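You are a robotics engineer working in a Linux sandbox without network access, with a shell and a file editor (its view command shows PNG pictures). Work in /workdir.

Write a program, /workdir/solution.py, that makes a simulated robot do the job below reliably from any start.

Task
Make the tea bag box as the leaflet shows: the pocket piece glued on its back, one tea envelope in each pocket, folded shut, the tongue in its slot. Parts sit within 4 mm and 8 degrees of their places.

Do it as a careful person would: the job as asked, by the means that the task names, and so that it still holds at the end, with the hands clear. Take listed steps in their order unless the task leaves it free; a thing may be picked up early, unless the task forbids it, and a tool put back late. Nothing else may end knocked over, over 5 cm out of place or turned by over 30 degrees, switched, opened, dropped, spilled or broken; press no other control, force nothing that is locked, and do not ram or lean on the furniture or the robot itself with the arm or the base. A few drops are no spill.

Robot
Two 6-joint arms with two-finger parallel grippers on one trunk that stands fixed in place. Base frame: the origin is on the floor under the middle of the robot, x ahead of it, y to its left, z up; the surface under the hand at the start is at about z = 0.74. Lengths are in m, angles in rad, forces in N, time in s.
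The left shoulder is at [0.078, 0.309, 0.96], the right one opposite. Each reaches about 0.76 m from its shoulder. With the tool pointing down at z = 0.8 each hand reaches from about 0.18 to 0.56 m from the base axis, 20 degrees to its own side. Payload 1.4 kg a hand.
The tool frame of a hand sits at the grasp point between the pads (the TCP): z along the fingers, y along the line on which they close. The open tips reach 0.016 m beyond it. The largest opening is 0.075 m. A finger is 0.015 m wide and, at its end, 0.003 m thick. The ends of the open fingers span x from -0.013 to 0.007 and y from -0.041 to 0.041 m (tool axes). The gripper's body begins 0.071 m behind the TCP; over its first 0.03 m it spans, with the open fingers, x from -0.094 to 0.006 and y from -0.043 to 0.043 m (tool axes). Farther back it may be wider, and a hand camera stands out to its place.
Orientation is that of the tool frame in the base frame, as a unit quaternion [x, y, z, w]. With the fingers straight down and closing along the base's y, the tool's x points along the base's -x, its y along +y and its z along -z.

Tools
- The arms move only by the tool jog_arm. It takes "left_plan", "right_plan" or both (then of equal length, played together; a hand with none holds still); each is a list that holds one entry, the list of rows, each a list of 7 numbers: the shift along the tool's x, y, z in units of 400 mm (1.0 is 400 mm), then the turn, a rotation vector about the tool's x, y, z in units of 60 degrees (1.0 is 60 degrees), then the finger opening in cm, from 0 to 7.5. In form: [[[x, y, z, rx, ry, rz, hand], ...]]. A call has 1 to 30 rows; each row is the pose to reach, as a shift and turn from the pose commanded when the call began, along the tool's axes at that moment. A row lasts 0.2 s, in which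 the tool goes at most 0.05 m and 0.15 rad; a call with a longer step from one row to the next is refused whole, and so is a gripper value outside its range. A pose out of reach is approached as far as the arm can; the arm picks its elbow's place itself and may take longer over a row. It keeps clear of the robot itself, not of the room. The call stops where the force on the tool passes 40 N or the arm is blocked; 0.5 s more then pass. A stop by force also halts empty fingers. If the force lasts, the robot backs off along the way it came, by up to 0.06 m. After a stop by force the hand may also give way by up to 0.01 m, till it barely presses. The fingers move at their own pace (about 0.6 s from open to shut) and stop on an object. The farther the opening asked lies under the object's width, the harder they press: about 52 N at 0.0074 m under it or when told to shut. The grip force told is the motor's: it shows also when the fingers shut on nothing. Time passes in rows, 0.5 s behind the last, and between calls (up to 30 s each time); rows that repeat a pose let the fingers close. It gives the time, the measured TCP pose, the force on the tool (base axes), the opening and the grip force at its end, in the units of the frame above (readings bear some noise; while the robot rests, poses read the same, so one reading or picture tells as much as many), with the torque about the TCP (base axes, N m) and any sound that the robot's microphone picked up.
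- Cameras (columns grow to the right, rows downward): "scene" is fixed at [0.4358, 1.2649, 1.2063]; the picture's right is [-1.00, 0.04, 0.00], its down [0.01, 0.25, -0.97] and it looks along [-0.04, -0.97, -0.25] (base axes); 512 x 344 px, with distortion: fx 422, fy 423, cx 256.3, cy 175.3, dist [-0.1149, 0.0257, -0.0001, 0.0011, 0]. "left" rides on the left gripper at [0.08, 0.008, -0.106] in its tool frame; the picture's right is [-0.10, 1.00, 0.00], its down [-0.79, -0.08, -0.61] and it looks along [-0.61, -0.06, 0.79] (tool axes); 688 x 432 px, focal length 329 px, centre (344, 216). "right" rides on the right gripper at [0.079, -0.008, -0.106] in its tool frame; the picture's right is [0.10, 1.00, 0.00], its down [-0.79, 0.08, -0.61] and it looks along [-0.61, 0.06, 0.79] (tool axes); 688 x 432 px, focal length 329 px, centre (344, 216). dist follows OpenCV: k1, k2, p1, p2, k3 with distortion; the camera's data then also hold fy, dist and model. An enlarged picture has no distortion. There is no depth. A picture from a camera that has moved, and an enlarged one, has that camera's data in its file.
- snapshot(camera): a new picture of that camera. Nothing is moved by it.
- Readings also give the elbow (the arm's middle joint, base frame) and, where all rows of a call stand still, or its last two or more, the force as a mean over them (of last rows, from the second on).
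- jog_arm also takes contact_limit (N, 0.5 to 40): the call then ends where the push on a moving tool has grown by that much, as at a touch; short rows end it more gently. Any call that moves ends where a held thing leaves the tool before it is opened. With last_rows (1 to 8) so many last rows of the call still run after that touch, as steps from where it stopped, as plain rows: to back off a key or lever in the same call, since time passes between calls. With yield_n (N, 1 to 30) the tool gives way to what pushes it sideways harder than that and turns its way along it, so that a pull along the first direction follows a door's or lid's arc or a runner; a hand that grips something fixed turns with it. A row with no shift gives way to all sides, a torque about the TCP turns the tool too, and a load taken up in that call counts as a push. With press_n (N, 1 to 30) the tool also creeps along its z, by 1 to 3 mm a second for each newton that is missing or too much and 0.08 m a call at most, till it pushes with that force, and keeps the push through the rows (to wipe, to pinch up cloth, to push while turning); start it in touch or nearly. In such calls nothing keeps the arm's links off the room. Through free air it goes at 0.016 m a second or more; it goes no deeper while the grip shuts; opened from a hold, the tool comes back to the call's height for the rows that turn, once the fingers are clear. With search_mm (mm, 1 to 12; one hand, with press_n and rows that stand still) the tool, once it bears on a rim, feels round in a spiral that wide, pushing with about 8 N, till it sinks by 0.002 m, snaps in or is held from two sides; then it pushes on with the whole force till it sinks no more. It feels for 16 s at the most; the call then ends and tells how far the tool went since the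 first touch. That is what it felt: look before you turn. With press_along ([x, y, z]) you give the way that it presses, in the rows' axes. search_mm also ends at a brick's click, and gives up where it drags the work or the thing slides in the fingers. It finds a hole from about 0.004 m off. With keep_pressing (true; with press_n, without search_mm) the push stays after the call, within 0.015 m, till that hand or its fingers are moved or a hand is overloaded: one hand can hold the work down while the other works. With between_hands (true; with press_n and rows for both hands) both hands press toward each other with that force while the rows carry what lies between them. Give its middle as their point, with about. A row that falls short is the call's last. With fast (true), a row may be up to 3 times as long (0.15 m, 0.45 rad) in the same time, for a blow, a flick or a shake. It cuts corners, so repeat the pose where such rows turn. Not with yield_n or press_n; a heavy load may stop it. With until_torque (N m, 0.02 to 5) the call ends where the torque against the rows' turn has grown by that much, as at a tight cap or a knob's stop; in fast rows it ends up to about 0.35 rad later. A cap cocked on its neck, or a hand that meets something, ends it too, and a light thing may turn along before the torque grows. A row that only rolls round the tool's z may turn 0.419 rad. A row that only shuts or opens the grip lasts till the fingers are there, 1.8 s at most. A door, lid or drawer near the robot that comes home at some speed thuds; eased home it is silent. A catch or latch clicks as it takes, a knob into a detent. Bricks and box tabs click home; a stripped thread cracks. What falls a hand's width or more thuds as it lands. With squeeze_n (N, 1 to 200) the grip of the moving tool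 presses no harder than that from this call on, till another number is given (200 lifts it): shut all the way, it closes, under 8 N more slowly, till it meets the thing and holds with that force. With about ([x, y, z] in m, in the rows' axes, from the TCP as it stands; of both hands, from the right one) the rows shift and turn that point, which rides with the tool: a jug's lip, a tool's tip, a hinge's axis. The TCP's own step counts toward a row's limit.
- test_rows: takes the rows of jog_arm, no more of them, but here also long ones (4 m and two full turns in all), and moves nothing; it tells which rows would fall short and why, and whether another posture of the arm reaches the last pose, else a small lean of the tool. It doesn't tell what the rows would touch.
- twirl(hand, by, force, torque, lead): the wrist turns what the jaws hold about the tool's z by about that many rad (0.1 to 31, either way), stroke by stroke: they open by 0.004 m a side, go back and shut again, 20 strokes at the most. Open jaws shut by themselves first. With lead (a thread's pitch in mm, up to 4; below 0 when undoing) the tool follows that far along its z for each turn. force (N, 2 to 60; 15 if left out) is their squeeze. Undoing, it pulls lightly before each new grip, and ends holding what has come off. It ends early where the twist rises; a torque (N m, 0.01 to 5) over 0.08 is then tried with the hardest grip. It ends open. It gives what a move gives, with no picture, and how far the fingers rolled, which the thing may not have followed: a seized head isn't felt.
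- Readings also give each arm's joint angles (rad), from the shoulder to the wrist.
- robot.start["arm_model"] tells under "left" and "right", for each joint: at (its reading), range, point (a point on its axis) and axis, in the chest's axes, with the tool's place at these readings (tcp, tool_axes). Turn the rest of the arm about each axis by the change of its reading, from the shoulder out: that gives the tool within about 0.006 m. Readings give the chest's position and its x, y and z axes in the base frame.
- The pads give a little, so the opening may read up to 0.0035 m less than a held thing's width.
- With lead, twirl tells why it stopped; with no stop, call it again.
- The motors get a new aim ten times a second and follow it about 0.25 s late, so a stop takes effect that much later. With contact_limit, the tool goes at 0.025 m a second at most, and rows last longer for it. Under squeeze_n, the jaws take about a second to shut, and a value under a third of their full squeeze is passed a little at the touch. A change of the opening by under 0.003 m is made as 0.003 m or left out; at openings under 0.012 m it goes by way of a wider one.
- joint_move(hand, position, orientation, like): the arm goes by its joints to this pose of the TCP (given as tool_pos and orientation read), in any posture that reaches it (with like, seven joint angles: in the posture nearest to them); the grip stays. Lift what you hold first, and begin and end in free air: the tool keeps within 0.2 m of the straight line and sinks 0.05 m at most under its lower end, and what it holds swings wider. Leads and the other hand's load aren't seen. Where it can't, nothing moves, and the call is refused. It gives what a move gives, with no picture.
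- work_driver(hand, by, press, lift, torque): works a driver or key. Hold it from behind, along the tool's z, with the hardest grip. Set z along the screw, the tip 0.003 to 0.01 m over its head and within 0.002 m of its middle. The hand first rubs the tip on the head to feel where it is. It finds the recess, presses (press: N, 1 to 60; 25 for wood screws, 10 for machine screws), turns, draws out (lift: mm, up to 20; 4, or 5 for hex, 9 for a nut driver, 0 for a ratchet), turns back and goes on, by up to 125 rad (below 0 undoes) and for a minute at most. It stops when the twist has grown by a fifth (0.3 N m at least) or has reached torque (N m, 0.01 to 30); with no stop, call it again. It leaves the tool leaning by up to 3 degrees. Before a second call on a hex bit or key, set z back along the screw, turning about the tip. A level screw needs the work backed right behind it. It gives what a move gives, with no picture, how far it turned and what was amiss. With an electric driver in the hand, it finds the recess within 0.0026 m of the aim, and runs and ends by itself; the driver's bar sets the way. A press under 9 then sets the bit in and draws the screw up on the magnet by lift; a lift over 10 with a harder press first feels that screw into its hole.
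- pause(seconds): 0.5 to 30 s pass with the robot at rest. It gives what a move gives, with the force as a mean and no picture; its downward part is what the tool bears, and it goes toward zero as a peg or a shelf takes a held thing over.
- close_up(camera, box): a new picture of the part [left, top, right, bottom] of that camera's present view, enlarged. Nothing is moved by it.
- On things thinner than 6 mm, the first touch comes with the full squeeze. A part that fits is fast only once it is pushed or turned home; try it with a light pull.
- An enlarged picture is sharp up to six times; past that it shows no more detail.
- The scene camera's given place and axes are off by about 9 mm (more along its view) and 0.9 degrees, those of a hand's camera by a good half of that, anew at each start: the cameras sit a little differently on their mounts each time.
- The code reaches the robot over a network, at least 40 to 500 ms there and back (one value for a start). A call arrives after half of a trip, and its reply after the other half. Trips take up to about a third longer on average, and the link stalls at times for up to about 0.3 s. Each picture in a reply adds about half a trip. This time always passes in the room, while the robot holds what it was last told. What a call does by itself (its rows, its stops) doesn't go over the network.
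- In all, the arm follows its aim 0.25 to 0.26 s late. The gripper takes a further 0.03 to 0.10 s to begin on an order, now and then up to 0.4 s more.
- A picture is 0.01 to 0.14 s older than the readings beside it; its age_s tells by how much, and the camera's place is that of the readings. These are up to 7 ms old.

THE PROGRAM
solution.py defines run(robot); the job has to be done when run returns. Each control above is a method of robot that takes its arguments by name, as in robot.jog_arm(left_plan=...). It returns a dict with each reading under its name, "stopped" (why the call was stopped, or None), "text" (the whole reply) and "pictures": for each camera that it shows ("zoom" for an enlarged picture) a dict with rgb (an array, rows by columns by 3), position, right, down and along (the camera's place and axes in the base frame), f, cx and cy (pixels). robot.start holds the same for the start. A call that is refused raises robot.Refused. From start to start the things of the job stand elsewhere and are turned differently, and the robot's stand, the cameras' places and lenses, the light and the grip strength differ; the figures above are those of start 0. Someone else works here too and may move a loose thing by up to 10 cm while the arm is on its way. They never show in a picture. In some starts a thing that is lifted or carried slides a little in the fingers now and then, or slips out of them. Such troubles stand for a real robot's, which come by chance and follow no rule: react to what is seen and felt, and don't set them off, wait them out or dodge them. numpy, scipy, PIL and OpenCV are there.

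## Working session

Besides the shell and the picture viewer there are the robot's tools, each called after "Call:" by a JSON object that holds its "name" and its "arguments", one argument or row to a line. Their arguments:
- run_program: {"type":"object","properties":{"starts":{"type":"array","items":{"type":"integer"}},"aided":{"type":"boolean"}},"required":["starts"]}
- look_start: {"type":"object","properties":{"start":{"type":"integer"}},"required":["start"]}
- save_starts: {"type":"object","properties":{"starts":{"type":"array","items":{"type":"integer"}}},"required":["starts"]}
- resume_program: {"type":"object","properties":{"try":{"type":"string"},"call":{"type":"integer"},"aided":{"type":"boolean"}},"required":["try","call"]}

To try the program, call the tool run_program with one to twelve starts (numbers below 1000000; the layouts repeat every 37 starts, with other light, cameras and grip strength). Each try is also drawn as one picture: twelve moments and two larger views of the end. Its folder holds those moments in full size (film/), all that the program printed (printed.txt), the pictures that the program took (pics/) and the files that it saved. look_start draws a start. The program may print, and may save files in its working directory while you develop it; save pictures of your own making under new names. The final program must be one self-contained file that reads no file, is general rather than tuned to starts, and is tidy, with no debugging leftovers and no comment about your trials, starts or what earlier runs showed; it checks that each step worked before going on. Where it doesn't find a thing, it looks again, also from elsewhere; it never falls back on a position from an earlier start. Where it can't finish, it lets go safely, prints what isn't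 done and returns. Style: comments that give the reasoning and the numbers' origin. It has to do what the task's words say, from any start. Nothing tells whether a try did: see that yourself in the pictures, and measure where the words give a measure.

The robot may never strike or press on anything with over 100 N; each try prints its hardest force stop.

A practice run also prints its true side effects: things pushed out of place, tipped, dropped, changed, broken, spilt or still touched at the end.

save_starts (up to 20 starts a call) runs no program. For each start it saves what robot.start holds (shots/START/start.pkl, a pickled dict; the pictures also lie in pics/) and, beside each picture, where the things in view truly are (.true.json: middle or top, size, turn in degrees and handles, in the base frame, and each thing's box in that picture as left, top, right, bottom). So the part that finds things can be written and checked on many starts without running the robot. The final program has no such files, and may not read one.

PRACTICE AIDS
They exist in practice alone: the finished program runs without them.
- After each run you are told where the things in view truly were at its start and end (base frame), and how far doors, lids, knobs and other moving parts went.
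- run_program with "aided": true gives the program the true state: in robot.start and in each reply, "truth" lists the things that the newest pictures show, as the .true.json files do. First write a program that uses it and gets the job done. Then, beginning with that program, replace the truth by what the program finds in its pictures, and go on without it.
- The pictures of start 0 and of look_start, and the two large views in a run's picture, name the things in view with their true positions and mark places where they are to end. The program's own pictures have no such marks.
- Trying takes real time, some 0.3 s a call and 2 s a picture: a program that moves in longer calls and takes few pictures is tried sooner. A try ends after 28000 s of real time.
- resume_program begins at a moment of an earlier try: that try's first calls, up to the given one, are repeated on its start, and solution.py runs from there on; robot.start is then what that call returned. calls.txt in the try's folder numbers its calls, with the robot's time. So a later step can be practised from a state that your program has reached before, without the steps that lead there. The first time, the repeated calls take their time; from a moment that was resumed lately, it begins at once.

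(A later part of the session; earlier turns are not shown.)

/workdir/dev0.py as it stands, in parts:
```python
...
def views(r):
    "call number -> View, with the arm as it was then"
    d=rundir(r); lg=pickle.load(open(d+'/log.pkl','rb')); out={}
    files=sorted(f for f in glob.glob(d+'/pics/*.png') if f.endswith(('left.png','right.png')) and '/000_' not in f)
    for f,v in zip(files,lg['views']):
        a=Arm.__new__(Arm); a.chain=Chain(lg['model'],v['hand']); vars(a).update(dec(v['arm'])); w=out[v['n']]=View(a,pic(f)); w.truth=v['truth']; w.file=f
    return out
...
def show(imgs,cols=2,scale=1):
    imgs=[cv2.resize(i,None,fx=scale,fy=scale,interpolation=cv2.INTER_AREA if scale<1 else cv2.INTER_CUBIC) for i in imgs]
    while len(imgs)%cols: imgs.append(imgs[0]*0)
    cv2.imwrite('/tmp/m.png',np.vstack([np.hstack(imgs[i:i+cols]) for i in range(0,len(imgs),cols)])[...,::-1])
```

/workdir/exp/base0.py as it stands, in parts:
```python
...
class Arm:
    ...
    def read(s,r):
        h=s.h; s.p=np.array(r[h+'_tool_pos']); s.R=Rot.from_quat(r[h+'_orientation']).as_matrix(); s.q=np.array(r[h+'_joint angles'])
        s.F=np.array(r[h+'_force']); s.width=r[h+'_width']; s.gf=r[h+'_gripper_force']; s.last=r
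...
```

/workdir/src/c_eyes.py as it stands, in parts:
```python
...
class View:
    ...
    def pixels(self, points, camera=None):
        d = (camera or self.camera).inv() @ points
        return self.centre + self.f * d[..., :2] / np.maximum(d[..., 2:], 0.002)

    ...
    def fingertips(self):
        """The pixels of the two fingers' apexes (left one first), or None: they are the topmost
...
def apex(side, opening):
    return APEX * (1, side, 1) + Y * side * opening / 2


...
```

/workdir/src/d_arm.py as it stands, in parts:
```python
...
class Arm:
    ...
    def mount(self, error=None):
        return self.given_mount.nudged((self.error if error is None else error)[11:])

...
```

```bash
cd /workdir && cat src/f_survey.py
```

```text
# ------------------------------------------------------------------------------------------------
# Finding the things, and calibrating the arms on the flat blank.
# ------------------------------------------------------------------------------------------------
UPRIGHT = about(Y, 90)          # x down, and z (the inside, or the label) level
BOARD_TOP = TABLE + 0.008
# How each thing can stand or lie: its shape and its pose, apart from its place and heading.
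STANCES = {
    "box": [(BLANK, Pose(Z * (TABLE + CARD * MM)))],
    "piece": [(PIECE, Pose(Z * (BOARD_TOP + 0.0445), UPRIGHT)), (PIECE, Pose(Z * TABLE))],
    "bottle": [(HOLSTERED, Pose(Z * (BOARD_TOP + 0.012)))],
    **{colour: [(RACKED, Pose(Z * (BOARD_TOP + 0.034), UPRIGHT)), (ENVELOPE, Pose(Z * (TABLE + 0.0025)))]
       for colour in ORDER}}
COLOURS = {"box": "card", "piece": "card", "bottle": "white", **{colour: colour for colour in ORDER}}


BLANK_ENDS = [np.array([(u, v, 0) for v in range(-30, 31, 10)]) for u in (-116, FRONT_END)]


def facing(point, R, distance):
    """The pose with these axes at which the hand's camera has the point at some distance, in the
    upper middle of its picture (22 degrees off the fingers' line), where the fingers hide nothing."""
    return Pose(point - R @ (vec(80, 0, -106) + distance * np.array([-0.375, 0, 0.927])), R)


class Bench:
    """The two arms, the room, and where each thing was last seen."""

    def __init__(self, robot):
        self.robot = robot
        self.arms = {hand: Arm(robot, hand) for hand in ("left", "right")}
        self.left, self.right = self.arms["left"], self.arms["right"]
        self.room = Room(self.arms)
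        self.where = {}
        self.angles = FLAT.copy()       # the creases' angles, degrees
        self.glued = False

    def stance(self, name, pose):
        """The shape that a thing shows in a pose, and the pose set exactly upright or flat."""
        shape, stance = max(STANCES[name], key=lambda entry: entry[1].R[2] @ pose.R[2])
        return shape, Pose((*pose.p[:2], stance.p[2]), about(Z, heading(pose.R[:, 1]) - 90) @ stance.R)

    def model(self, name, pose):
        """The shape that a thing shows in a pose, and its points."""
        if name == "box":
            shape = BOX if self.glued else BLANK
            return shape, shape.folded(self.angles)
        shape = self.stance(name, pose)[0]
        return shape, shape.points

    def put(self, name, pose):
        """Note where a thing is; None if it is in a hand or has become part of the box."""
        if name in ORDER and pose is not None and pose.R[0, 2] > 0.5:
            pose = pose @ Pose(R=about(X, 180))         # in the rack, the labels face the robot
        self.where[name] = pose
        self.room.blocks.pop(name, None)
        if pose is not None:
            self.room.blocks[name] = block(pose, self.model(name, pose)[1])

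    def look(self, arm):
        view, other = arm.look(), self.room.other(arm)
        corners = np.array([(x, y, z) for x in (-1, 1) for y in (-1, 1) for z in (-1, 1)]) * 0.85
        for ball in other.bulk():
            view.hide(ball[:3] + corners * ball[3])
        return view

    def park(self, arm):
        """Up and to the arm's own side, with the fingers down."""
        self.room.travel(arm, Pose((0.27, np.sign(arm.chain.base[1]) * 0.33, 0.98), pointing(0, 10)))

    def plausible(self, name, p):
        """Whether a thing can be at p. At first the glue board is on the blank's left and the rack on
        its right; later nothing is behind the leaflet's foot, whose drawings would pass for parts."""
        if "far side" in self.room.blocks:
            return 0.15 < p[0] < self.room.blocks["far side"][0].p[0] - self.room.blocks["far side"][1][0] - 0.04 and abs(p[1]) < 0.6
        if name == "box" or "box" not in self.where:
            return name == "box" and 0.2 < p[0] < 0.65 and abs(p[1]) < 0.28
        dx, dy = (p - self.where["box"].p)[:2]
        if name == "bottle":
            return "piece" in self.where and 0.06 < np.linalg.norm((p - self.where["piece"].p)[:2]) < 0.25 and -0.1 < dx < 0.2 and 0.14 < dy < 0.42
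        return abs(dx) < 0.2 and 0.13 < (dy if name == "piece" else -dy) < 0.42

    def spot(self, view, name, stances=None):
        """(score, pose) of the best match for a thing anywhere in a picture; the score is 0 if none."""
        colour, best = COLOURS[name], (0.0, None)
        mask = view.mask(colour)
        if name != "piece" and name != "bottle":        # white labels and the flap's white lining
            mask |= view.mask("white") & cv2.dilate(mask, np.ones((15, 15), np.uint8))
        for _, stance in stances or STANCES[name]:
            shape, points = self.model(name, stance)
            turns = [0] if name == "bottle" else range(0, 180 if name in ORDER else 360, 10)
            tried = []
            for overlap, pose in search(view, shape, points, mask, [stance], turns, lambda p: self.plausible(name, p)):
                if overlap < 0.4 or len(tried) == 4:
                    break
                if any(np.linalg.norm(pose.minus(p) * (20, 20, 20, 1, 1, 1)) < 0.6 for p in tried):
                    continue
                tried.append(pose)
                pose, share = locate([view], shape, colour, pose, ROUGHLY_ON_TABLE, points=points)
                if name != "box" or self.right_way_round(view, pose):
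                    score = share * min(1, overlap / 0.7) * min(1, 0.2 + view.shown(pose @ points))
                    best = max(best, (score, pose), key=lambda entry: entry[0])
        return best

    def right_way_round(self, view, pose):
        """The blank's two ends look much alike in outline, but the flap's inside is mostly white."""
        lining = np.array([(u, v, 0) for u in range(-110, -90, 2) for v in range(-30, 31, 2)]) * MM
        lining = pose @ panel_frames(self.angles)[FLAP + 1] @ lining
        white = sample(view.mask("white"), view.pixels(lining), 0).mean()
        return white > 0.2 * max(view.shown(lining), 0.4) or (self.glued and view.shown(lining) < 0.4)

    def survey_poses(self, arm):
        """Views of the whole table from high up, the likeliest first."""
        side = np.sign(arm.chain.base[1])
        return [Pose((x, side * y, z), pointing(side * yaw, pitch)) for x, y, z, yaw, pitch in (
            (0.28, 0.17, 0.98, 0, 0), (0.34, 0.27, 1.0, 0, 10), (0.25, 0.26, 1.0, -40, -5),
            (0.36, 0.15, 1.0, 35, 5), (0.4, 0.2, 1.02, -20, 20))]

    def find(self, names, arms, untouched=False):
        """Look over the table until each of the named things has been seen well."""
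        best = {name: (0.0, None) for name in names}
        for k in range(5):
            for arm in arms:
                if all(score > 0.7 for score, _ in best.values()):
                    break
                try:
                    self.room.travel(arm, self.survey_poses(arm)[k])
                except Trouble:
                    continue
                view = self.look(arm)
                for name in names:
                    if best[name][0] > 0.85:
                        continue
                    best[name] = max(best[name], self.spot(view, name, STANCES[name][:1] if untouched else None), key=lambda entry: entry[0])
                    note("  spot", arm.hand, name, *best[name])  # DEV
                    if best[name][0] > 0.45:
                        self.put(name, best[name][1])
        for name, (score, _) in best.items():
            if score <= 0.45:
                raise Trouble(f"the {name} is not to be seen")

    def sight(self, view, name):
        """Bring a thing's pose up to date from a picture; returns how far it was from where it was thought."""
        before = self.where[name]
        shape, points = self.model(name, before)
        pose, share = locate([view], shape, COLOURS[name], self.stance(name, before)[1], points=points)
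        if share < 0.7:
            score, found = self.spot(view, name)
            if score > max(share, 0.5):
                shape, points = self.model(name, found)
                pose, share = locate([view], shape, COLOURS[name], self.stance(name, found)[1], points=points)
        note("  sight", name, share, pose, pose.minus(before)[:3] / MM)  # DEV
        if share < 0.5:
            raise Trouble(f"the {name} is not where it was")
        self.put(name, pose)
        return np.linalg.norm(self.where[name] @ points - before @ points, axis=1).mean()

    def inspect(self, arm, name):
        """Look at a thing from close by."""
        points = self.where[name] @ self.model(name, self.where[name])[1]
        middle, beside = (points.min(0) + points.max(0)) / 2, self.room.other(arm).bulk()
        ahead = heading(middle - arm.chain.base)
        poses = [facing(middle, pointing(ahead + yaw, pitch), distance)
                 for distance in (0.24, 0.28) for yaw in (0, -30, 30, -60, 60) for pitch in (10, 25, 40)]
        self.room.travel(arm, first_good(poses, lambda p: self.room.ease(arm, [p], beside=beside) / 1.5, f"look at the {name}"))
        return self.sight(self.look(arm), name)

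    def survey(self):
        """Raise the hands, find the blank, calibrate on it, and then find everything else."""
        for arm in self.arms.values():
            arm.opening = 7.5
            arm.go(arm.pose.shifted(Z * np.clip(0.95 - arm.pose.p[2], 0.001, 0.15)))
        self.find(["box"], [self.left, self.right])
        # Until they have been seen, the things on the boards are given all the space they can be in.
        x, y, _ = self.where["box"].p
        self.room.blocks.update({"left side": block(Pose(), [(0.2, y + 0.11, 0.7), (1.0, 0.8, 0.87)]),
                                 "right side": block(Pose(), [(0.2, y - 0.11, 0.7), (1.0, -0.8, 0.82)]),
                                 "middle": block(Pose(), [(0.2, -0.8, 0.7), (1.0, 0.8, 0.76)]),
                                 "leaflet": block(Pose((x + 0.17, y, TABLE), about(Y, 25)), [(0, -0.4, 0), (0.3, 0.4, 0.3)])})
        self.calibrate()
        self.find(["piece"], [self.left], True)
        # The bottle is pale and hard to pick out from afar: it is looked at where it should be, behind the piece.
        self.put("bottle", Pose((*(self.where["piece"] @ vec(0, 0, -124.6))[:2], BOARD_TOP + 0.012)))
        self.inspect(self.left, "bottle")
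        self.find(ORDER, [self.right], True)
        del self.room.blocks["right side"], self.room.blocks["middle"]
        self.note_boards()

    def note_boards(self):
        """The boards (300 x 120 mm) lie under their things. The leaflet's stand (420 mm wide, leaning
        back) and the tea things are behind and beside them; all of that space is left alone."""
        where, blocks = self.where, self.room.blocks
        bottle, far, near = where["bottle"].p, where["green"].p, where["yellow"].p
        glue = Pose((*bottle[:2], TABLE), about(Z, heading(bottle - where["piece"] @ vec(0, 0, 18))))
        rack = Pose((*(far + near)[:2] / 2, TABLE), about(Z, heading(far - near)))
        blocks["holder"] = block(glue, [vec(-22, -22, 0), vec(22, 22, 50)])
        glue = glue @ Pose(vec(-85, 0, 0))
        blocks["glue board"], blocks["rack"] = block(glue, BOARD.points), block(rack, BOARD.points)
        for u in (-90, 0, 90):
            blocks[f"bars {u}"] = block(rack, [vec(u - 10, -36, 0), vec(u + 10, 36, 26)])
        x, y = (glue.p + rack.p)[:2] / 2
        blocks["leaflet"] = block(Pose((x + 0.17, y - 0.07, TABLE), about(Y, 25)), [(0, -0.25, 0), (0.3, 0.25, 0.3)])
        blocks["far side"] = block(Pose(), [(x + 0.23, -0.7, 0.7), (1.0, 0.8, 0.9)])
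        blocks["left side"] = block(Pose(), [(0.2, glue.p[1] + 0.13, 0.7), (1.0, 0.8, 0.80)])

    def views_of_blank(self, arm, count):
        """[(view, the blank's pose in it)], in postures that differ as much as they can. Both ends of
        the blank have to show, and the first view leaves the widest margin round it."""
        other, view, found, taken = self.room.other(arm), self.look(arm), [], []
        for k in range(count + 4):
            if k < 2:
                blank, margin = self.where["box"], 18 if k else 45
                corners = blank @ (np.array([(u, v, 0) for u in (-124 - margin, 173 + margin)
                                             for v in (-40 - margin, 0, 40 + margin)]) * MM)
                poses = [facing(blank @ vec(u, v, 0), pointing(yaw, pitch, roll), distance) for u, v, yaw, pitch, roll, distance
                         in np.random.default_rng(0).uniform((-50, -40, -150, -45, -50, 0.19), (100, 40, 150, 50, 50, 0.35), (2500, 6))]
                # From behind x = 0.18 the plate under the arms would be in the way.
                poses = [p for p in poses if (p @ arm.mount()).p[0] > 0.18 and arm.room(p) > 0.15]
                shown = np.array([view.shown(corners, p @ arm.mount()) for p in poses])
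                poses = [(s, p) for s, p in zip(shown, poses)
                         if s > 0.6 and self.room.ease(arm, [p], beside=other.bulk()) > 1.5]
                if not poses:
                    raise Trouble(f"the {arm.hand} hand has no room to look at the blank")
                shown, joints = np.array([s for s, _ in poses]), np.array([arm.joints_for(p) for _, p in poses])
            if taken:
                apart = np.linalg.norm((joints[:, None] - taken) * (2, 1.5, 1.5, 1, 1, 0.5), axis=2).min(1)
                choice = np.argmax(apart * shown ** 3)
            else:
                choice = np.argmax(shown - 0.2 * np.array([p.R[2, 2] for _, p in poses]))
            taken.append(joints[choice])
            self.room.travel(arm, poses[choice][1])
            view = self.look(arm)
            score, pose = self.spot(view, "box")
            if score > 0.5:
                pose, share = locate([view], BLANK, "card", pose, (0.02, 0.02, 0.02, 0.05, 0.05, 0.1))
                if k == 0:
                    self.put("box", self.stance("box", pose)[1])
                if share > 0.8 and min(view.shown(pose @ (end * MM)) for end in BLANK_ENDS) > 0.4:
                    found.append((view, pose))
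            note("  view", arm.hand, len(poses), shown[choice], score, pose, len(found))  # DEV
            if len(found) == count:
                break
        if len(found) < count - 3:
            raise Trouble("the blank is not where it was seen")
        return found

    def fit_errors(self, seen, touches):
        """Fit both arms' errors and the blank's place to the blank's corners in many pictures, to the
        fingertips, which show how the cameras sit on the hands, and to touches on the table."""
        blank, n = self.where["box"], len(ERROR_SPREAD)
        part = {self.left: slice(0, n), self.right: slice(n, 2 * n)}
        corners = np.array([(u, v, 0) for u in (-116, 25, 173) for v in (-40, 40)]) * MM
        marks = [(view, view.pixels(pose @ corners)) for view, pose in seen]
        tips = [(view, view.fingertips()) for view, _ in seen]
        tips = {arm: [pixels for view, pixels in tips if view.arm is arm and pixels is not None] for arm in part}
        if min(map(len, tips.values())) < 3:
            raise Trouble("the fingertips are not to be made out")
        tips = [(next(view for view, _ in seen if view.arm is arm), np.median(tips[arm], 0)) for arm in part]
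        spread = np.r_[ERROR_SPREAD, ERROR_SPREAD, 0.03, 0.03, 0.1]

        def blank_at(x):
            return Pose((*(blank.p[:2] + x[-3:-1]), TABLE + CARD * MM), about(Z, blank.yaw + np.degrees(x[-1])))

        def misses(x):
            """In units of their scatter: 1 px for the corners, since the joints have play, and 0.4 mm for a touch."""
            result = [view.pixels(blank_at(x) @ corners, view.arm.camera(view.q, x[part[view.arm]])) - pixels
                      for view, pixels in marks]
            for view, pixels in tips:
                a, b = view.pixels([apex(-1, view.opening), apex(1, view.opening)], view.arm.mount(x[part[view.arm]])) - pixels
                result.append(np.r_[(a + b) / 0.3, (a - b) / 0.7])
            return result + [np.array([((arm.tool(q, x[part[arm]]) @ TIP)[2] - z) / 0.0004 for arm, q, z in touches])]

        x = spread * least_squares(lambda s: np.concatenate([m.ravel() for m in misses(s * spread)] + [s]),
                                   np.r_[self.left.error, self.right.error, 0, 0, 0] / spread, loss="soft_l1", max_nfev=15).x
        scatter = [np.sqrt(np.mean(m ** 2)) for m in misses(x)[:len(marks)]]
        note("calibrated", blank_at(x), np.percentile(scatter, (50, 80, 100)), *misses(x)[len(marks):])  # DEV
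        if np.percentile(scatter, 85) > 3:
            raise Trouble("the pictures of the blank do not agree")
        for arm in part:
            arm.error = x[part[arm]]
            arm.goal = arm.tool(arm.command - arm.trim)
            note("  ", arm.hand, np.degrees(arm.error[:6]), arm.error[6:11] / MM, arm.error[11:14] / MM, np.degrees(arm.error[14:]))  # DEV
        self.put("box", blank_at(x))

    def touch_table(self, arm):
        """[(arm, joint readings, the fingertips' height)] at light touches on free spots of the table."""
        self.park(self.room.other(arm))
        side, touches = np.sign(arm.chain.base[1]), []
        spots = [Pose((x, y, TABLE + TIP[2]), pointing(-side * 40)) for x in np.arange(0.24, 0.48, 0.02) for y in np.arange(-0.3, 0.3, 0.02)]
        spots = [p for p in spots if self.room.ease(arm, [p, p.shifted(Z * 0.03)], ("table", "middle"), 0) > 1]
        arm.opening = 0.2
        for aim in ((0.3, 0.0), (0.42, side * 0.1), (0.33, side * 0.2)) if spots else ():
            spot = min(spots, key=lambda p: np.linalg.norm(p.p[:2] - aim))
            self.room.travel(arm, spot.shifted(Z * 0.05))
            arm.go(spot.shifted(Z * 0.009))
            push = arm.press(-Z, 3.5, 0.025)
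            if push:        # the links give by 0.12 mm for each newton
                touches.append((arm, arm.q, TABLE - 0.00012 * push))
            arm.go(spot.shifted(Z * 0.05))
        arm.opening = 7.5
        return touches

    def calibrate(self):
        seen = []
        for arm in (self.right, self.left):
            self.park(self.room.other(arm))
            seen += self.views_of_blank(arm, 12)
        self.fit_errors(seen, [])
        self.fit_errors(seen, self.touch_table(self.left) + self.touch_table(self.right))
```

```bash
cd /workdir && cat src/g_handle.py src/h_glue.py; cat m1.py devkit.py dev0.py build.py
```

```text
# ------------------------------------------------------------------------------------------------
# Taking, carrying and laying down. A grip is the tool's pose in the thing's frame.
# ------------------------------------------------------------------------------------------------
# For each thing: its whole shape, the squeeze (N; light, since card buckles) and the opening that it gives.
HANDLING = {"piece": (PIECE, 8, 0.068), "box": (BOX, 8, 0.068), "bottle": (BOTTLE, 15, 0.029),
            **{colour: (ENVELOPE, 5, 0.055) for colour in ORDER}}


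def grip_at(part, point, yaw, pitch):
    """The pose with these angles at which a part of the tool (TOE, say) is at a point."""
    R = pointing(yaw, pitch)
    return Pose(point - R @ part, R)


def back(distance):
    return Pose(Z * -distance)


def hinged(point, degrees):
    """A turn about the y axis through a point; positive takes what lies beyond it in +x down."""
    R = about(Y, degrees)
    return Pose(point - R @ point, R)


def dotted(points):
    """Points all over the block round a thing, for telling whether it is clear of other things."""
    low, high = points.min(0), points.max(0)
    axes = [np.linspace(a, b, int((b - a) / 0.03) + 2) for a, b in zip(low, high)]
    return np.stack(np.meshgrid(*axes), -1).reshape(-1, 3)


class Hands(Bench):
    def __init__(self, robot):
        super().__init__(robot)
        self.held = {}      # the name of each thing in a hand: (the hand, its pose in the tool's frame)

    def clear_of(self, points, without):
        return self.room.gap(np.c_[points, np.zeros(len(points))], ("table", *without))

    def grip_ease(self, arm, name, pose, grip, near=()):
        tool = pose @ grip
        return self.room.ease(arm, [tool, tool @ back(0.06), tool.shifted(Z * 0.04)], (name, "table", *near), 0.075)

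    def approach(self, arm, name, choose, gap):
        """Bring the open hand up to a thing, looking on the way, since it may have been moved.
        choose() gives the grip; the hand stops short of it by gap. Returns the grip."""
        arm.opening = 7.5
        for _ in range(4):
            grip = choose()
            self.room.travel(arm, self.where[name] @ grip @ back(0.06))
            if self.sight(self.look(arm), name) < 0.01:
                break
        else:
            raise Trouble(f"the {name} does not keep its place")
        for _ in range(4):
            arm.creep(self.where[name] @ grip @ back(gap), step=0.02)
            arm.settle()
            self.sight(self.look(arm), name)
            miss = arm.pose.inv() @ self.where[name] @ grip @ back(gap)
            if abs(miss.p[1]) < 0.001 and np.linalg.norm(miss.p) < 0.003:
                break
        return grip

    def close_on(self, arm, name):
        _, squeeze, width = HANDLING[name]
        arm.fingers(0, squeeze_n=squeeze)
        note("  shut on", name, arm.width, arm.squeeze, arm.force)  # DEV
        if abs(arm.width - width) > 0.004:
            raise Trouble(f"the fingers have missed the {name}")
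        held = arm.pose.inv() @ self.where[name]
        self.held[name] = (arm.hand, held.shifted(-Y * held.p[1]))      # the fingers have centred it
        self.put(name, None)
        arm.load = held @ dotted(self.whole(name))

    def whole(self, name):
        return BOX.folded(self.angles) if name == "box" else HANDLING[name][0].points

    def check_held(self, name, view=None):
        """Measure how a thing sits in the fingers now. Returns how far it has slid."""
        hand, before = self.held[name]
        arm, points = self.arms[hand], self.whole(name)
        view = view or self.look(arm)
        if arm.width < HANDLING[name][2] - 0.006:
            raise Trouble(f"the {name} has slipped out")
        held, share = locate_held(view, HANDLING[name][0], COLOURS[name], before, points)
        note("  held", name, share, held, held.minus(before)[:3] / MM, np.degrees(held.minus(before)[3:]))  # DEV
        if share < 0.45:
            raise Trouble(f"the {name} is not to be made out in the hand")
        self.held[name] = (hand, held)
        arm.load = held @ dotted(points)
        return np.linalg.norm(held @ points - before @ points, axis=1).max()

    def tool_for(self, name, pose):
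        """The tool's pose that puts the held thing at a pose."""
        return pose @ self.held[name][1].inv()

    def let_go(self, name, pose, rise=0.06):
        """Open, note the thing at this pose and draw the hand back along its fingers."""
        arm = self.arms[self.held.pop(name)[0]]
        arm.fingers(7.5)
        arm.load = np.zeros((0, 3))
        self.put(name, pose)
        for away in (arm.goal @ back(rise), arm.goal.shifted(Z * rise), arm.goal @ back(rise / 2)):
            if arm.room(away) > 0:
                arm.go(away, step=0.012)
                break

    def lay_down(self, name, aim, next_grips):
        """Lay a thing that was taken upright on its back, on a free spot near aim where it can be
        taken again by one of next_grips. The wrist can seldom turn the whole right angle, so the
        thing is set aslant on its lower edge and pressed flat, turning between the pads."""
        hand, held = self.held[name]
        arm, points = self.arms[hand], self.whole(name)
        edge, footprint = np.array([points[:, 0].max(), 0, points[:, 2].min()]), dotted(points)
        pads = TIP - Z * 0.009

        def way(flat, tilt):
            """The tool keeps its angle while the pads go down in an arc; they stop above the table."""
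            start = self.tool_for(name, flat @ hinged(edge, tilt))
            arc = [start.shifted(self.tool_for(name, flat @ hinged(edge, t)) @ pads - start @ pads)
                   for t in np.linspace(tilt, 0, 4)]
            return [p.shifted(Z * max(0, TABLE + 0.002 - (p @ np.array([TOE, HEEL]))[:, 2].min())) for p in arc]

        def ease(option):
            flat, tilt = option
            poses = way(flat, tilt)
            least = self.room.ease(arm, [poses[-1], poses[0], poses[0].shifted(Z * 0.03), poses[-1] @ back(0.05)], ("table",), 0.075)
            return least if least < 0.15 else min(least, max(self.grip_ease(arm, name, flat, grip) for grip in next_grips))

        spots = [Pose((x, y, TABLE - edge[2]), about(Z, yaw)) for x, y, yaw in
                 np.random.default_rng(0).uniform((0.24, aim[1] - 0.3, -180), (0.5, aim[1] + 0.3, 180), (2500, 3))]
        spots = [p for p in spots if self.clear_of(p @ footprint, ()) > 0.012]
        options = sorted(((p, tilt) for p in spots for tilt in (10, 25, 40, 50)),
                         key=lambda o: np.linalg.norm(o[0].p[:2] - aim) + 0.003 * o[1])
        load, arm.load = arm.load, np.zeros((0, 3))
        try:
            flat, tilt = first_good(options, ease, f"lay the {name} down")
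        finally:
            arm.load = load
        note("  lay", flat, tilt)  # DEV
        self.room.travel(arm, way(flat, tilt)[0].shifted(Z * 0.03))
        self.check_held(name)
        arm.go(*way(flat, tilt), step=0.006)
        self.let_go(name, flat)
        self.sight(self.look(arm), name)


# ------------------------------------------------------------------------------------------------
# Steps 1 and 2 of the leaflet: the pocket piece is glued on the back panel.
# ------------------------------------------------------------------------------------------------
# Across the pleats from above, with the camera at either end.
TOP_GRIPS = [Pose(vec(8, 0, 27), pointing(yaw, pitch)) for pitch in (0, 15, -15, 28) for yaw in (0, 180)]


def upright_grip(pitch):
    """Across the standing piece's pleats. Its plate is wider than the open hand, so the fingers'
    slanting edge (47 degrees off their line) has to pass it, by 6 mm."""
    u = 0.7 * pitch - 29.5
    return grip_at(HEEL, vec(u, 0, max(11, 6 + (u + 44.5) * np.tan(np.radians(47 - pitch)))), 180, pitch - 90)


class Gluer(Hands):
    def lay_piece(self):
        """The piece stands on its end: lay it on its back, so that it can be taken from above."""
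        arm, near = self.left, ("glue board",)
        grips = [upright_grip(pitch) for pitch in (45, 40, 35, 30, 25, 20)]
        grip = self.approach(arm, "piece", lambda: first_good(
            grips, lambda g: self.grip_ease(arm, "piece", self.where["piece"], g, near), "take the piece"), 0.034)
        arm.creep(self.where["piece"] @ grip, step=0.01)
        self.close_on(arm, "piece")
        arm.go(arm.goal.shifted(Z * 0.04), step=0.01)
        self.lay_down("piece", (0.32, 0.2), self.placing_grips())

    def placing_grips(self):
        """The grips with which the left hand can set the piece on the blank where that lies."""
        grips = [g for g in TOP_GRIPS if self.grip_ease(self.left, "box", self.where["box"], g) > 0.7]
        if not grips:
            raise Trouble("the blank is out of the left hand's reach")
        return grips

    def take_bottle(self):
        arm = self.left

        def choose():
            bottle = self.where["bottle"]
            ahead = heading(bottle.p - arm.chain.base) - bottle.yaw
            grips = [Pose(vec(0, 0, 82), pointing(ahead + yaw, pitch)) for yaw in (0, -20, 20, -40) for pitch in (30, 38, 22, 45)]
            return first_good(grips, lambda g: self.grip_ease(arm, "bottle", bottle, g, ("holder",)), "take the bottle")

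        grip = self.approach(arm, "bottle", choose, 0.04)
        arm.creep(self.where["bottle"] @ grip, step=0.015)
        arm.settle(0.001)
        self.home = self.where["bottle"]
        self.close_on(arm, "bottle")
        self.home = arm.pose @ self.held["bottle"][1]
        arm.creep(arm.goal.shifted(Z * 0.045), step=0.012)
        self.check_held("bottle")

    def glue(self):
        """Two beads of 50 mm on the back panel, well inside the piece's plate. The glue flows where
        the nozzle is within 4 mm of the card."""
        arm = self.left

        def nozzle(u, v, w):
            return self.tool_for("bottle", Pose(self.where["box"] @ vec(u, v, w), about(Z, yaw)))

        held = self.held["bottle"][1]
        yaw = heading(self.where["box"].p - arm.chain.base) - heading(-held.inv().R[:, 0])
        self.room.travel(arm, nozzle(0, 0, 50))
        view = self.look(arm)
        self.check_held("bottle", view)
        view.hide(arm.pose @ self.held["bottle"][1] @ BOTTLE.points)
        self.sight(view, "box")
        for v in (-18, 18):
            arm.creep(nozzle(-25, v, 12), step=0.03)
            arm.creep(nozzle(-25, v, 2.5), step=0.005)
            arm.creep(nozzle(25, v, 2.5), step=0.01)
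            note("  bead", (self.where["box"].inv() @ arm.pose @ self.held["bottle"][1]).p / MM, arm.force)  # DEV
            arm.go(nozzle(25, v, 12))
        arm.go(nozzle(0, 0, 50))
        self.look(arm)

    def return_bottle(self):
        arm = self.left
        self.room.travel(arm, self.tool_for("bottle", self.home.shifted(Z * 0.06)))
        self.check_held("bottle")
        arm.creep(self.tool_for("bottle", self.home.shifted(Z * 0.035)), step=0.015)
        arm.settle()
        self.look(arm)  # DEV
        arm.creep(self.tool_for("bottle", self.home.shifted(Z * 0.001)), step=0.008)
        note("  home", arm.goal.minus(arm.pose)[:3] / MM, arm.force)  # DEV
        self.let_go("bottle", self.home)
        self.sight(self.look(arm), "bottle")

    def place_piece(self):
        arm, usable = self.left, self.placing_grips()
        grip = self.approach(arm, "piece", lambda: first_good(
            usable, lambda g: self.grip_ease(arm, "piece", self.where["piece"], g), "take the piece"), 0.034)
        arm.creep(self.where["piece"] @ grip, step=0.01)
        self.close_on(arm, "piece")
        arm.go(arm.goal.shifted(Z * 0.03), step=0.01)
        self.check_held("piece")
        for height in (0.05, 0.02, 0.012):
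            goal = self.tool_for("piece", self.where["box"].shifted(Z * height))
            self.room.travel(arm, goal) if height > 0.04 else arm.creep(goal, step=0.015)
            arm.settle()
            view = self.look(arm)
            view.hide(arm.pose @ self.held["piece"][1] @ PIECE.points)
            self.sight(view, "box")
            note(tr("piece", "box"))  # DEV
        arm.creep(self.tool_for("piece", self.where["box"].shifted(Z * 0.007)))
        arm.settle(0.0003)
        arm.creep(self.tool_for("piece", self.where["box"].shifted(Z * 0.002)), step=0.003)
        note("  press", arm.press(-Z, 5, 0.015), (self.where["box"].inv() @ arm.pose @ self.held["piece"][1]))  # DEV
        self.robot.pause(seconds=20)
        self.let_go("piece", None)
        self.glued = True
        self.put("box", self.where["box"])
        self.sight(self.look(arm), "box")


Job = Gluer  # DEV
def main(job):
    job.survey(); note(tr('box','piece','glue','envelope')); ck(job,'cal')
    job.park(job.right)
    job.lay_piece(); note(tr('piece')); ck(job,'laid')
    job.take_bottle(); note(tr('glue')); job.glue(); job.return_bottle(); note(tr('glue')); ck(job,'glue')
    job.place_piece(); note(tr('piece','box')); ck(job,'piece')

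# ---------------- DEV HARNESS ----------------
import pickle,base64,zlib,traceback,sys
np.set_printoptions(precision=2,suppress=True,linewidth=200)
_out=open('out.txt','w'); _R=[None]
def note(*a):
    r=_R[0]; print('#%d t%.0f'%(r.n,r.t),*[(' '.join(str(x).split()) if isinstance(x,np.ndarray) else round(float(x),4) if isinstance(x,(float,np.floating)) else x) for x in a],file=_out,flush=True)
class Log:
    def __init__(s,robot,n=0):
        s.r=robot; s.start=robot.start; s.Refused=robot.Refused; s.log=[]; s.n=n; s.t=robot.start.get('time',0); s.truth=robot.start.get('truth'); s.pics=0
    def __getattr__(s,name):
        def f(**kw):
            s.n+=1; r=getattr(s.r,name)(**kw); s.t=r.get('time',s.t)
            if r.get('truth'): s.truth=r['truth']
            ex=[l for l in r['text'].split('\n') if not l.startswith(('time','left','right','chest','taken','stops so far')) and 'times; it has' not in l]
            if ex: note('   !!',ex)
            s.log.append((s.n,name,kw,{k:v for k,v in r.items() if k not in('pictures','text')})); return r
        return f
def things():
    T=_R[0].truth or []; return T['things'] if isinstance(T,dict) else T
def tr(*names):
    return ' '.join(t['name'].split()[-1]+'='+(str(t['now']) if 'now' in t else '%s/%s/%s'%(np.array(t['centre'])*1000,t.get('yaw'),t.get('tilt'))) for t in things() if any(t['name'].endswith(n) for n in names))
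HING=('box','bottom','front','top','flap','tongue')
def enc(o):
    if isinstance(o,Pose): return ('POSE',o.p,o.R)
    if isinstance(o,dict): return {k:enc(v) for k,v in o.items()}
    if isinstance(o,(list,tuple)): return type(o)(enc(v) for v in o)
    return o
def dec(o):
    if isinstance(o,tuple) and len(o)==3 and isinstance(o[0],str) and o[0]=='POSE': return Pose(o[1],o[2])
    if isinstance(o,dict): return {k:dec(v) for k,v in o.items()}
    if isinstance(o,(list,tuple)): return type(o)(dec(v) for v in o)
    return o
def armstate(a): return enc({k:v for k,v in vars(a).items() if k not in('robot','chain')})
def ck(job,tag):
    st=dict(n=_R[0].n,t=_R[0].t,model=job.model_,arms={h:armstate(a) for h,a in job.arms.items()},blocks=enc(job.room.blocks),
            job=enc({k:v for k,v in vars(job).items() if k not in('robot','arms','left','right','room','model_')}))
    pickle.dump(st,open(f'ck_{tag}.pkl','wb')); note('== checkpoint',tag)
def restore(cls,robot,st):
    job=cls.__new__(cls); job.robot=robot; job.arms={}; job.model_=st['model']
    for h in('left','right'):
        a=job.arms[h]=Arm.__new__(Arm); a.robot=robot; a.chain=Chain(st['model'],h); vars(a).update(dec(st['arms'][h]))
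    job.left,job.right=job.arms['left'],job.arms['right']; job.room=Room(job.arms); job.room.blocks=dec(st['blocks']); vars(job).update(dec(st['job'])); return job
_views=[]
_vinit=View.__init__
def _vi(s,arm,picture):
    _vinit(s,arm,picture); _views.append(dict(n=_R[0].n,hand=arm.hand,arm=armstate(arm),pos=list(picture['position']),truth=_R[0].truth))
if 'OFFLINE' not in globals(): View.__init__=_vi
def scene(tag,p,w=70):
    robot=_R[0]; c=JOB[0].model_['scene']; d=np.array(p)-c['position']; z=d@c['along']; W,H=c['size']
    u=c['cx']+c['f']*(d@c['right'])/z; v=c['cy']+c['f']*(d@c['down'])/z; hh=w*H/W
    u=np.clip(u,w,W-w); v=np.clip(v,hh,H-hh)
    robot.close_up(camera='scene',box=[int(u-w),int(v-hh),int(u+w),int(v+hh)]); note(tag,tr(*HING))
JOB=[None]
def run(robot):
    cls=globals().get('Job',Bench)
    if CHECKPOINT:
        st=pickle.loads(zlib.decompress(base64.b64decode(CHECKPOINT))); robot=_R[0]=Log(robot,st['n']); robot.t=st['t']; job=restore(cls,robot,st)
    else:
        robot=_R[0]=Log(robot); job=cls(robot); c=robot.start['pictures']['scene']
        job.model_={k:robot.start[k] for k in('arm_model','chest position','chest axes')}
        job.model_['scene']={**{k:v for k,v in c.items() if k!='rgb'},'size':c['rgb'].shape[1::-1]}
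    JOB[0]=job
    try: main(job)
    except Exception: note('CRASH',traceback.format_exc())
    finally: note('end cpu',time.process_time()); pickle.dump({'model':job.model_,'log':robot.log,'views':_views},open('log.pkl','wb'))
# offline helpers
import pickle,json,glob,sys,os
OFFLINE=1
for f in sorted(glob.glob('/workdir/src/[a-y]_*.py')): exec(compile(open(f).read(),f,'exec'),globals())
_cwd=os.getcwd(); os.chdir('/tmp'); exec(open('/workdir/devkit.py').read()); os.chdir(_cwd)
def note(*a): print(*[(' '.join(str(x).split()) if isinstance(x,np.ndarray) else round(float(x),4) if isinstance(x,(float,np.floating)) else x) for x in a])
class Fake:
    def __init__(s,st): s.start=st
def truth(s):
    T={}
    for f in glob.glob(f'/workdir/shots/{s}/pics/*.true.json'):
        d=json.load(open(f)); d=d['things'] if isinstance(d,dict) else d
        for t in d: T[t['name']+str(np.round(t['centre'][0],2)) if 'envelope' in t['name'] else t['name']]=t
    return T
def pic(f):
    c=json.load(open(f[:-4]+'.json')); c['rgb']=cv2.imread(f)[...,::-1].copy(); return c
def rundir(r): return glob.glob(f'/workdir/runs/{r}*')[0]
def views(r):
    "call number -> View, with the arm as it was then"
    d=rundir(r); lg=pickle.load(open(d+'/log.pkl','rb')); out={}
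    files=sorted(f for f in glob.glob(d+'/pics/*.png') if f.endswith(('left.png','right.png')) and '/000_' not in f)
    for f,v in zip(files,lg['views']):
        a=Arm.__new__(Arm); a.chain=Chain(lg['model'],v['hand']); vars(a).update(dec(v['arm'])); w=out[v['n']]=View(a,pic(f)); w.truth=v['truth']; w.file=f
    return out
def job_at(r,tag): return restore(globals().get('Job',Bench),None,pickle.load(open(rundir(r)+f'/ck_{tag}.pkl','rb')))
def draw(view,shape,points,img=None,col=(0,255,255)):
    img=view.rgb.copy() if img is None else img
    for p in view.outline(shape,points,view.camera)[2]: cv2.circle(img,tuple(np.round(p).astype(int)),0,col,-1)
    return img
def show(imgs,cols=2,scale=1):
    imgs=[cv2.resize(i,None,fx=scale,fy=scale,interpolation=cv2.INTER_AREA if scale<1 else cv2.INTER_CUBIC) for i in imgs]
    while len(imgs)%cols: imgs.append(imgs[0]*0)
    cv2.imwrite('/tmp/m.png',np.vstack([np.hstack(imgs[i:i+cols]) for i in range(0,len(imgs),cols)])[...,::-1])
# build.py main.py [run tag]: dev build -> solution.py ; build.py final -> the deliverable
import sys,glob,re,base64,zlib,pickle
src=''.join(open(f).read() for f in sorted(glob.glob('/workdir/src/[a-y]_*.py')))
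if sys.argv[1]=='final':
    out=''.join(l for l in (src+open('/workdir/src/z_run.py').read()).splitlines(True) if not l.rstrip().endswith('# DEV'))
else:
    c=''
    if len(sys.argv)>2:
        d=glob.glob(f'/workdir/runs/{sys.argv[2]}*')[0]; raw=open(f'{d}/ck_{sys.argv[3]}.pkl','rb').read(); c=base64.b64encode(zlib.compress(raw)).decode(); print('resume',d.split('/')[-1],'call',pickle.loads(raw)['n'])
    out=src+open('/workdir/devkit.py').read()+f'CHECKPOINT={c!r}\n'+open(sys.argv[1]).read()
compile(out,'solution.py','exec'); open('/workdir/solution.py','w').write(out)
```

```bash
cd /workdir && cat runs/025*/out.txt | grep -v ' spot \| view ' | cut -c1-400; ls runs/025*/pics | wc -l
```

```text
#96 t163 calibrated ([434.1  33.7 741.5] mm, [  0.    0.  -26.6] deg) [0.54 0.84 1.14] [ 0.12 -0.03 0.84 -0.36] [-0.09 2.22 6.72 0.86] []
#96 t163    left [-0.26 0.26 -0.68 0.76 -0.21 -2.71] [-1.14 2.95 0.35 2.03 -7.16] [ 4.38 -3.17 -1.97] [ 0.19 -0.21 0.21]
#96 t163    right [-0.3 0. -0.23 -0.13 -1.96 1.95] [ 0.86 -3.14 -3.91 2.39 -7.3 ] [-0.01 -1.13 -6.43] [ 0.13 -0.12 0.03]
#167 t243 calibrated ([434.1  34.8 741.5] mm, [  0.    0.  -26.7] deg) [0.72 0.88 1.48] [39.19 -2.82 9.48 -1.09] [ 0.26 -0.38 12.66 1.16] [ 1.95 2.66 2.84 -0.12 0.56 -0.13]
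#167 t243    left [-0.35 1.34 -1.71 1.68 -0.4 -5.31] [ -2. 7.07 -2.67 3.54 -28.02] [ 7.48 -3.97 -6.6 ] [ 0.72 -0.27 0.55]
#167 t243    right [-0.44 -0.39 -0.39 -0.52 -3.94 4.29] [ 1.74 -7.34 -4.94 -0.91 -10.05] [ 3.12 -0.47 -9.1 ] [ 0.42 -0.69 0.15]
#171 t252   ease look at the bottle 1.7897
#174 t256   sight bottle 0.4048 ([523.4 335.1 760.2] mm, [0.  0.  2.1] deg) [-2.78 13.17 0.25]
#174 t256 CRASH Traceback (most recent call last):
  File "solution.py", line 1436, in run
    try: main(job)
         ~~~~^^^^^
  File "solution.py", line 1441, in main
    job.survey(); note(tr('box','piece','glue','envelope')); ck(job,'cal')
    ~~~~~~~~~~^^
  File "solution.py", line 983, in survey
    self.inspect(self.left, "bottle")
    ~~~~~~~~~~~~^^^^^^^^^^^^^^^^^^^^^
  File "solution.py", line 965, in inspect
    return self.sight(self.look(arm), name)
           ~~~~~~~~~~^^^^^^^^^^^^^^^^^^^^^^
  File "solution.py", line 953, in sight
    raise Trouble(f"the {name} is not where it was")
<run_path>.Trouble: the bottle is not where it was

#174 t256 end cpu 22.4157
64
```

View /workdir/start0/pics/000_scene.png

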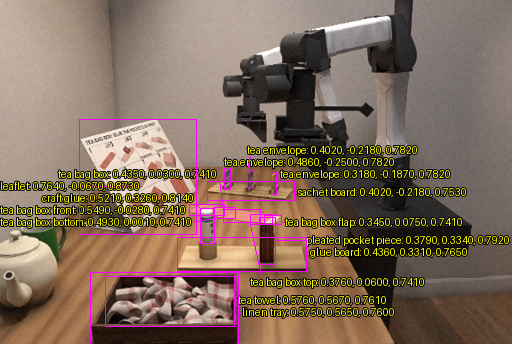

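```bash
cd /workdir && cat > /tmp/a.py <<'E'
exec(open('/workdir/dev0.py').read())
V=views('025')
ims=[]
for n,v in V.items():
    t=v.fingertips()
    print(n,v.arm.hand,round(v.opening,4),None if t is None else np.round(t.ravel(),1), np.round(v.pixels([apex(-1,v.opening),apex(1,v.opening)],v.arm.mount()).ravel(),1))
ks=list(V)
for n in [ks[4],ks[8],ks[16],ks[20]]:
    v=V[n]; im=v.rgb.copy(); t=v.fingertips()
    for p in t: cv2.circle(im,tuple(np.round(p).astype(int)),2,(255,0,0),-1)
    ims.append(im)
show(ims,2)
E
python3 /tmp/a.py
```

```text
5 left 0.0749 [265.9 187.8 441.7 172.5] [254.3 183.5 433.  168.2]
8 right 0.0749 [259.8 165.5 435.6 180.5] [255.7 173.8 433.1 188.6]
12 right 0.0749 [259.8 165.5 435.6 180.8] [255.7 173.8 433.1 188.6]
15 right 0.0749 [259.8 165.2 464.5 159.8] [255.7 173.8 433.1 188.6]
19 right 0.0749 [259.9 165.2 465.4 170.5] [255.7 173.8 433.1 188.6]
22 right 0.0749 [222.  145.  435.6 180.8] [255.7 173.8 433.1 188.6]
26 right 0.0749 [259.9 165.5 465.8 176. ] [255.7 173.8 433.1 188.6]
30 right 0.0749 [259.9 165.5 435.7 180.8] [255.7 173.8 433.1 188.6]
34 right 0.0749 [259.9 165.  465.6 177.8] [255.7 173.8 433.1 188.6]
38 right 0.0749 [259.8 165.5 435.6 180.8] [255.7 173.8 433.1 188.6]
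41 right 0.0749 [259.8 165.2 435.8 180.5] [255.7 173.8 433.1 188.6]
44 right 0.0749 None [255.7 173.8 433.1 188.6]
47 right 0.0749 [259.8 165.2 435.4 180.5] [255.7 173.8 433.1 188.6]
51 right 0.0749 None [255.7 173.8 433.1 188.6]
55 left 0.0749 [265.9 187.8 440.6 172.8] [254.3 183.5 433.  168.2]
59 left 0.0749 [266.  187.8 440.6 172.8] [254.3 183.5 433.  168.2]
62 left 0.0749 [265.9 187.8 440.4 172.5] [254.3 183.5 433.  168.2]
66 left 0.0749 [266.  187.8 440.6 172.5] [254.3 183.5 433.  168.2]
69 left 0.0749 [266.  187.8 440.7 172.5] [254.3 183.5 433.  168.2]
74 left 0.0749 [266.  187.8 440.6 172.2] [254.3 183.5 433.  168.2]
77 left 0.0749 [220.9 170.  440.7 172.8] [254.3 183.5 433.  168.2]
80 left 0.0749 [265.9 187.8 440.7 172.5] [254.3 183.5 433.  168.2]
83 left 0.0749 None [254.3 183.5 433.  168.2]
86 left 0.0749 [265.9 187.8 440.6 172.5] [254.3 183.5 433.  168.2]
90 left 0.0749 [265.8 187.8 440.6 172.5] [254.3 183.5 433.  168.2]
93 left 0.0749 [265.8 187.  440.5 172.8] [254.3 183.5 433.  168.2]
96 left 0.0749 [265.9 187.8 440.5 172.8] [254.3 183.5 433.  168.2]
171 left 0.0749 [266.  187.8 440.5 172.8] [275.1 186.9 443.2 172.5]
174 left 0.0749 [266.2 187.8 440.5 172.5] [275.1 186.9 443.2 172.5]
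```

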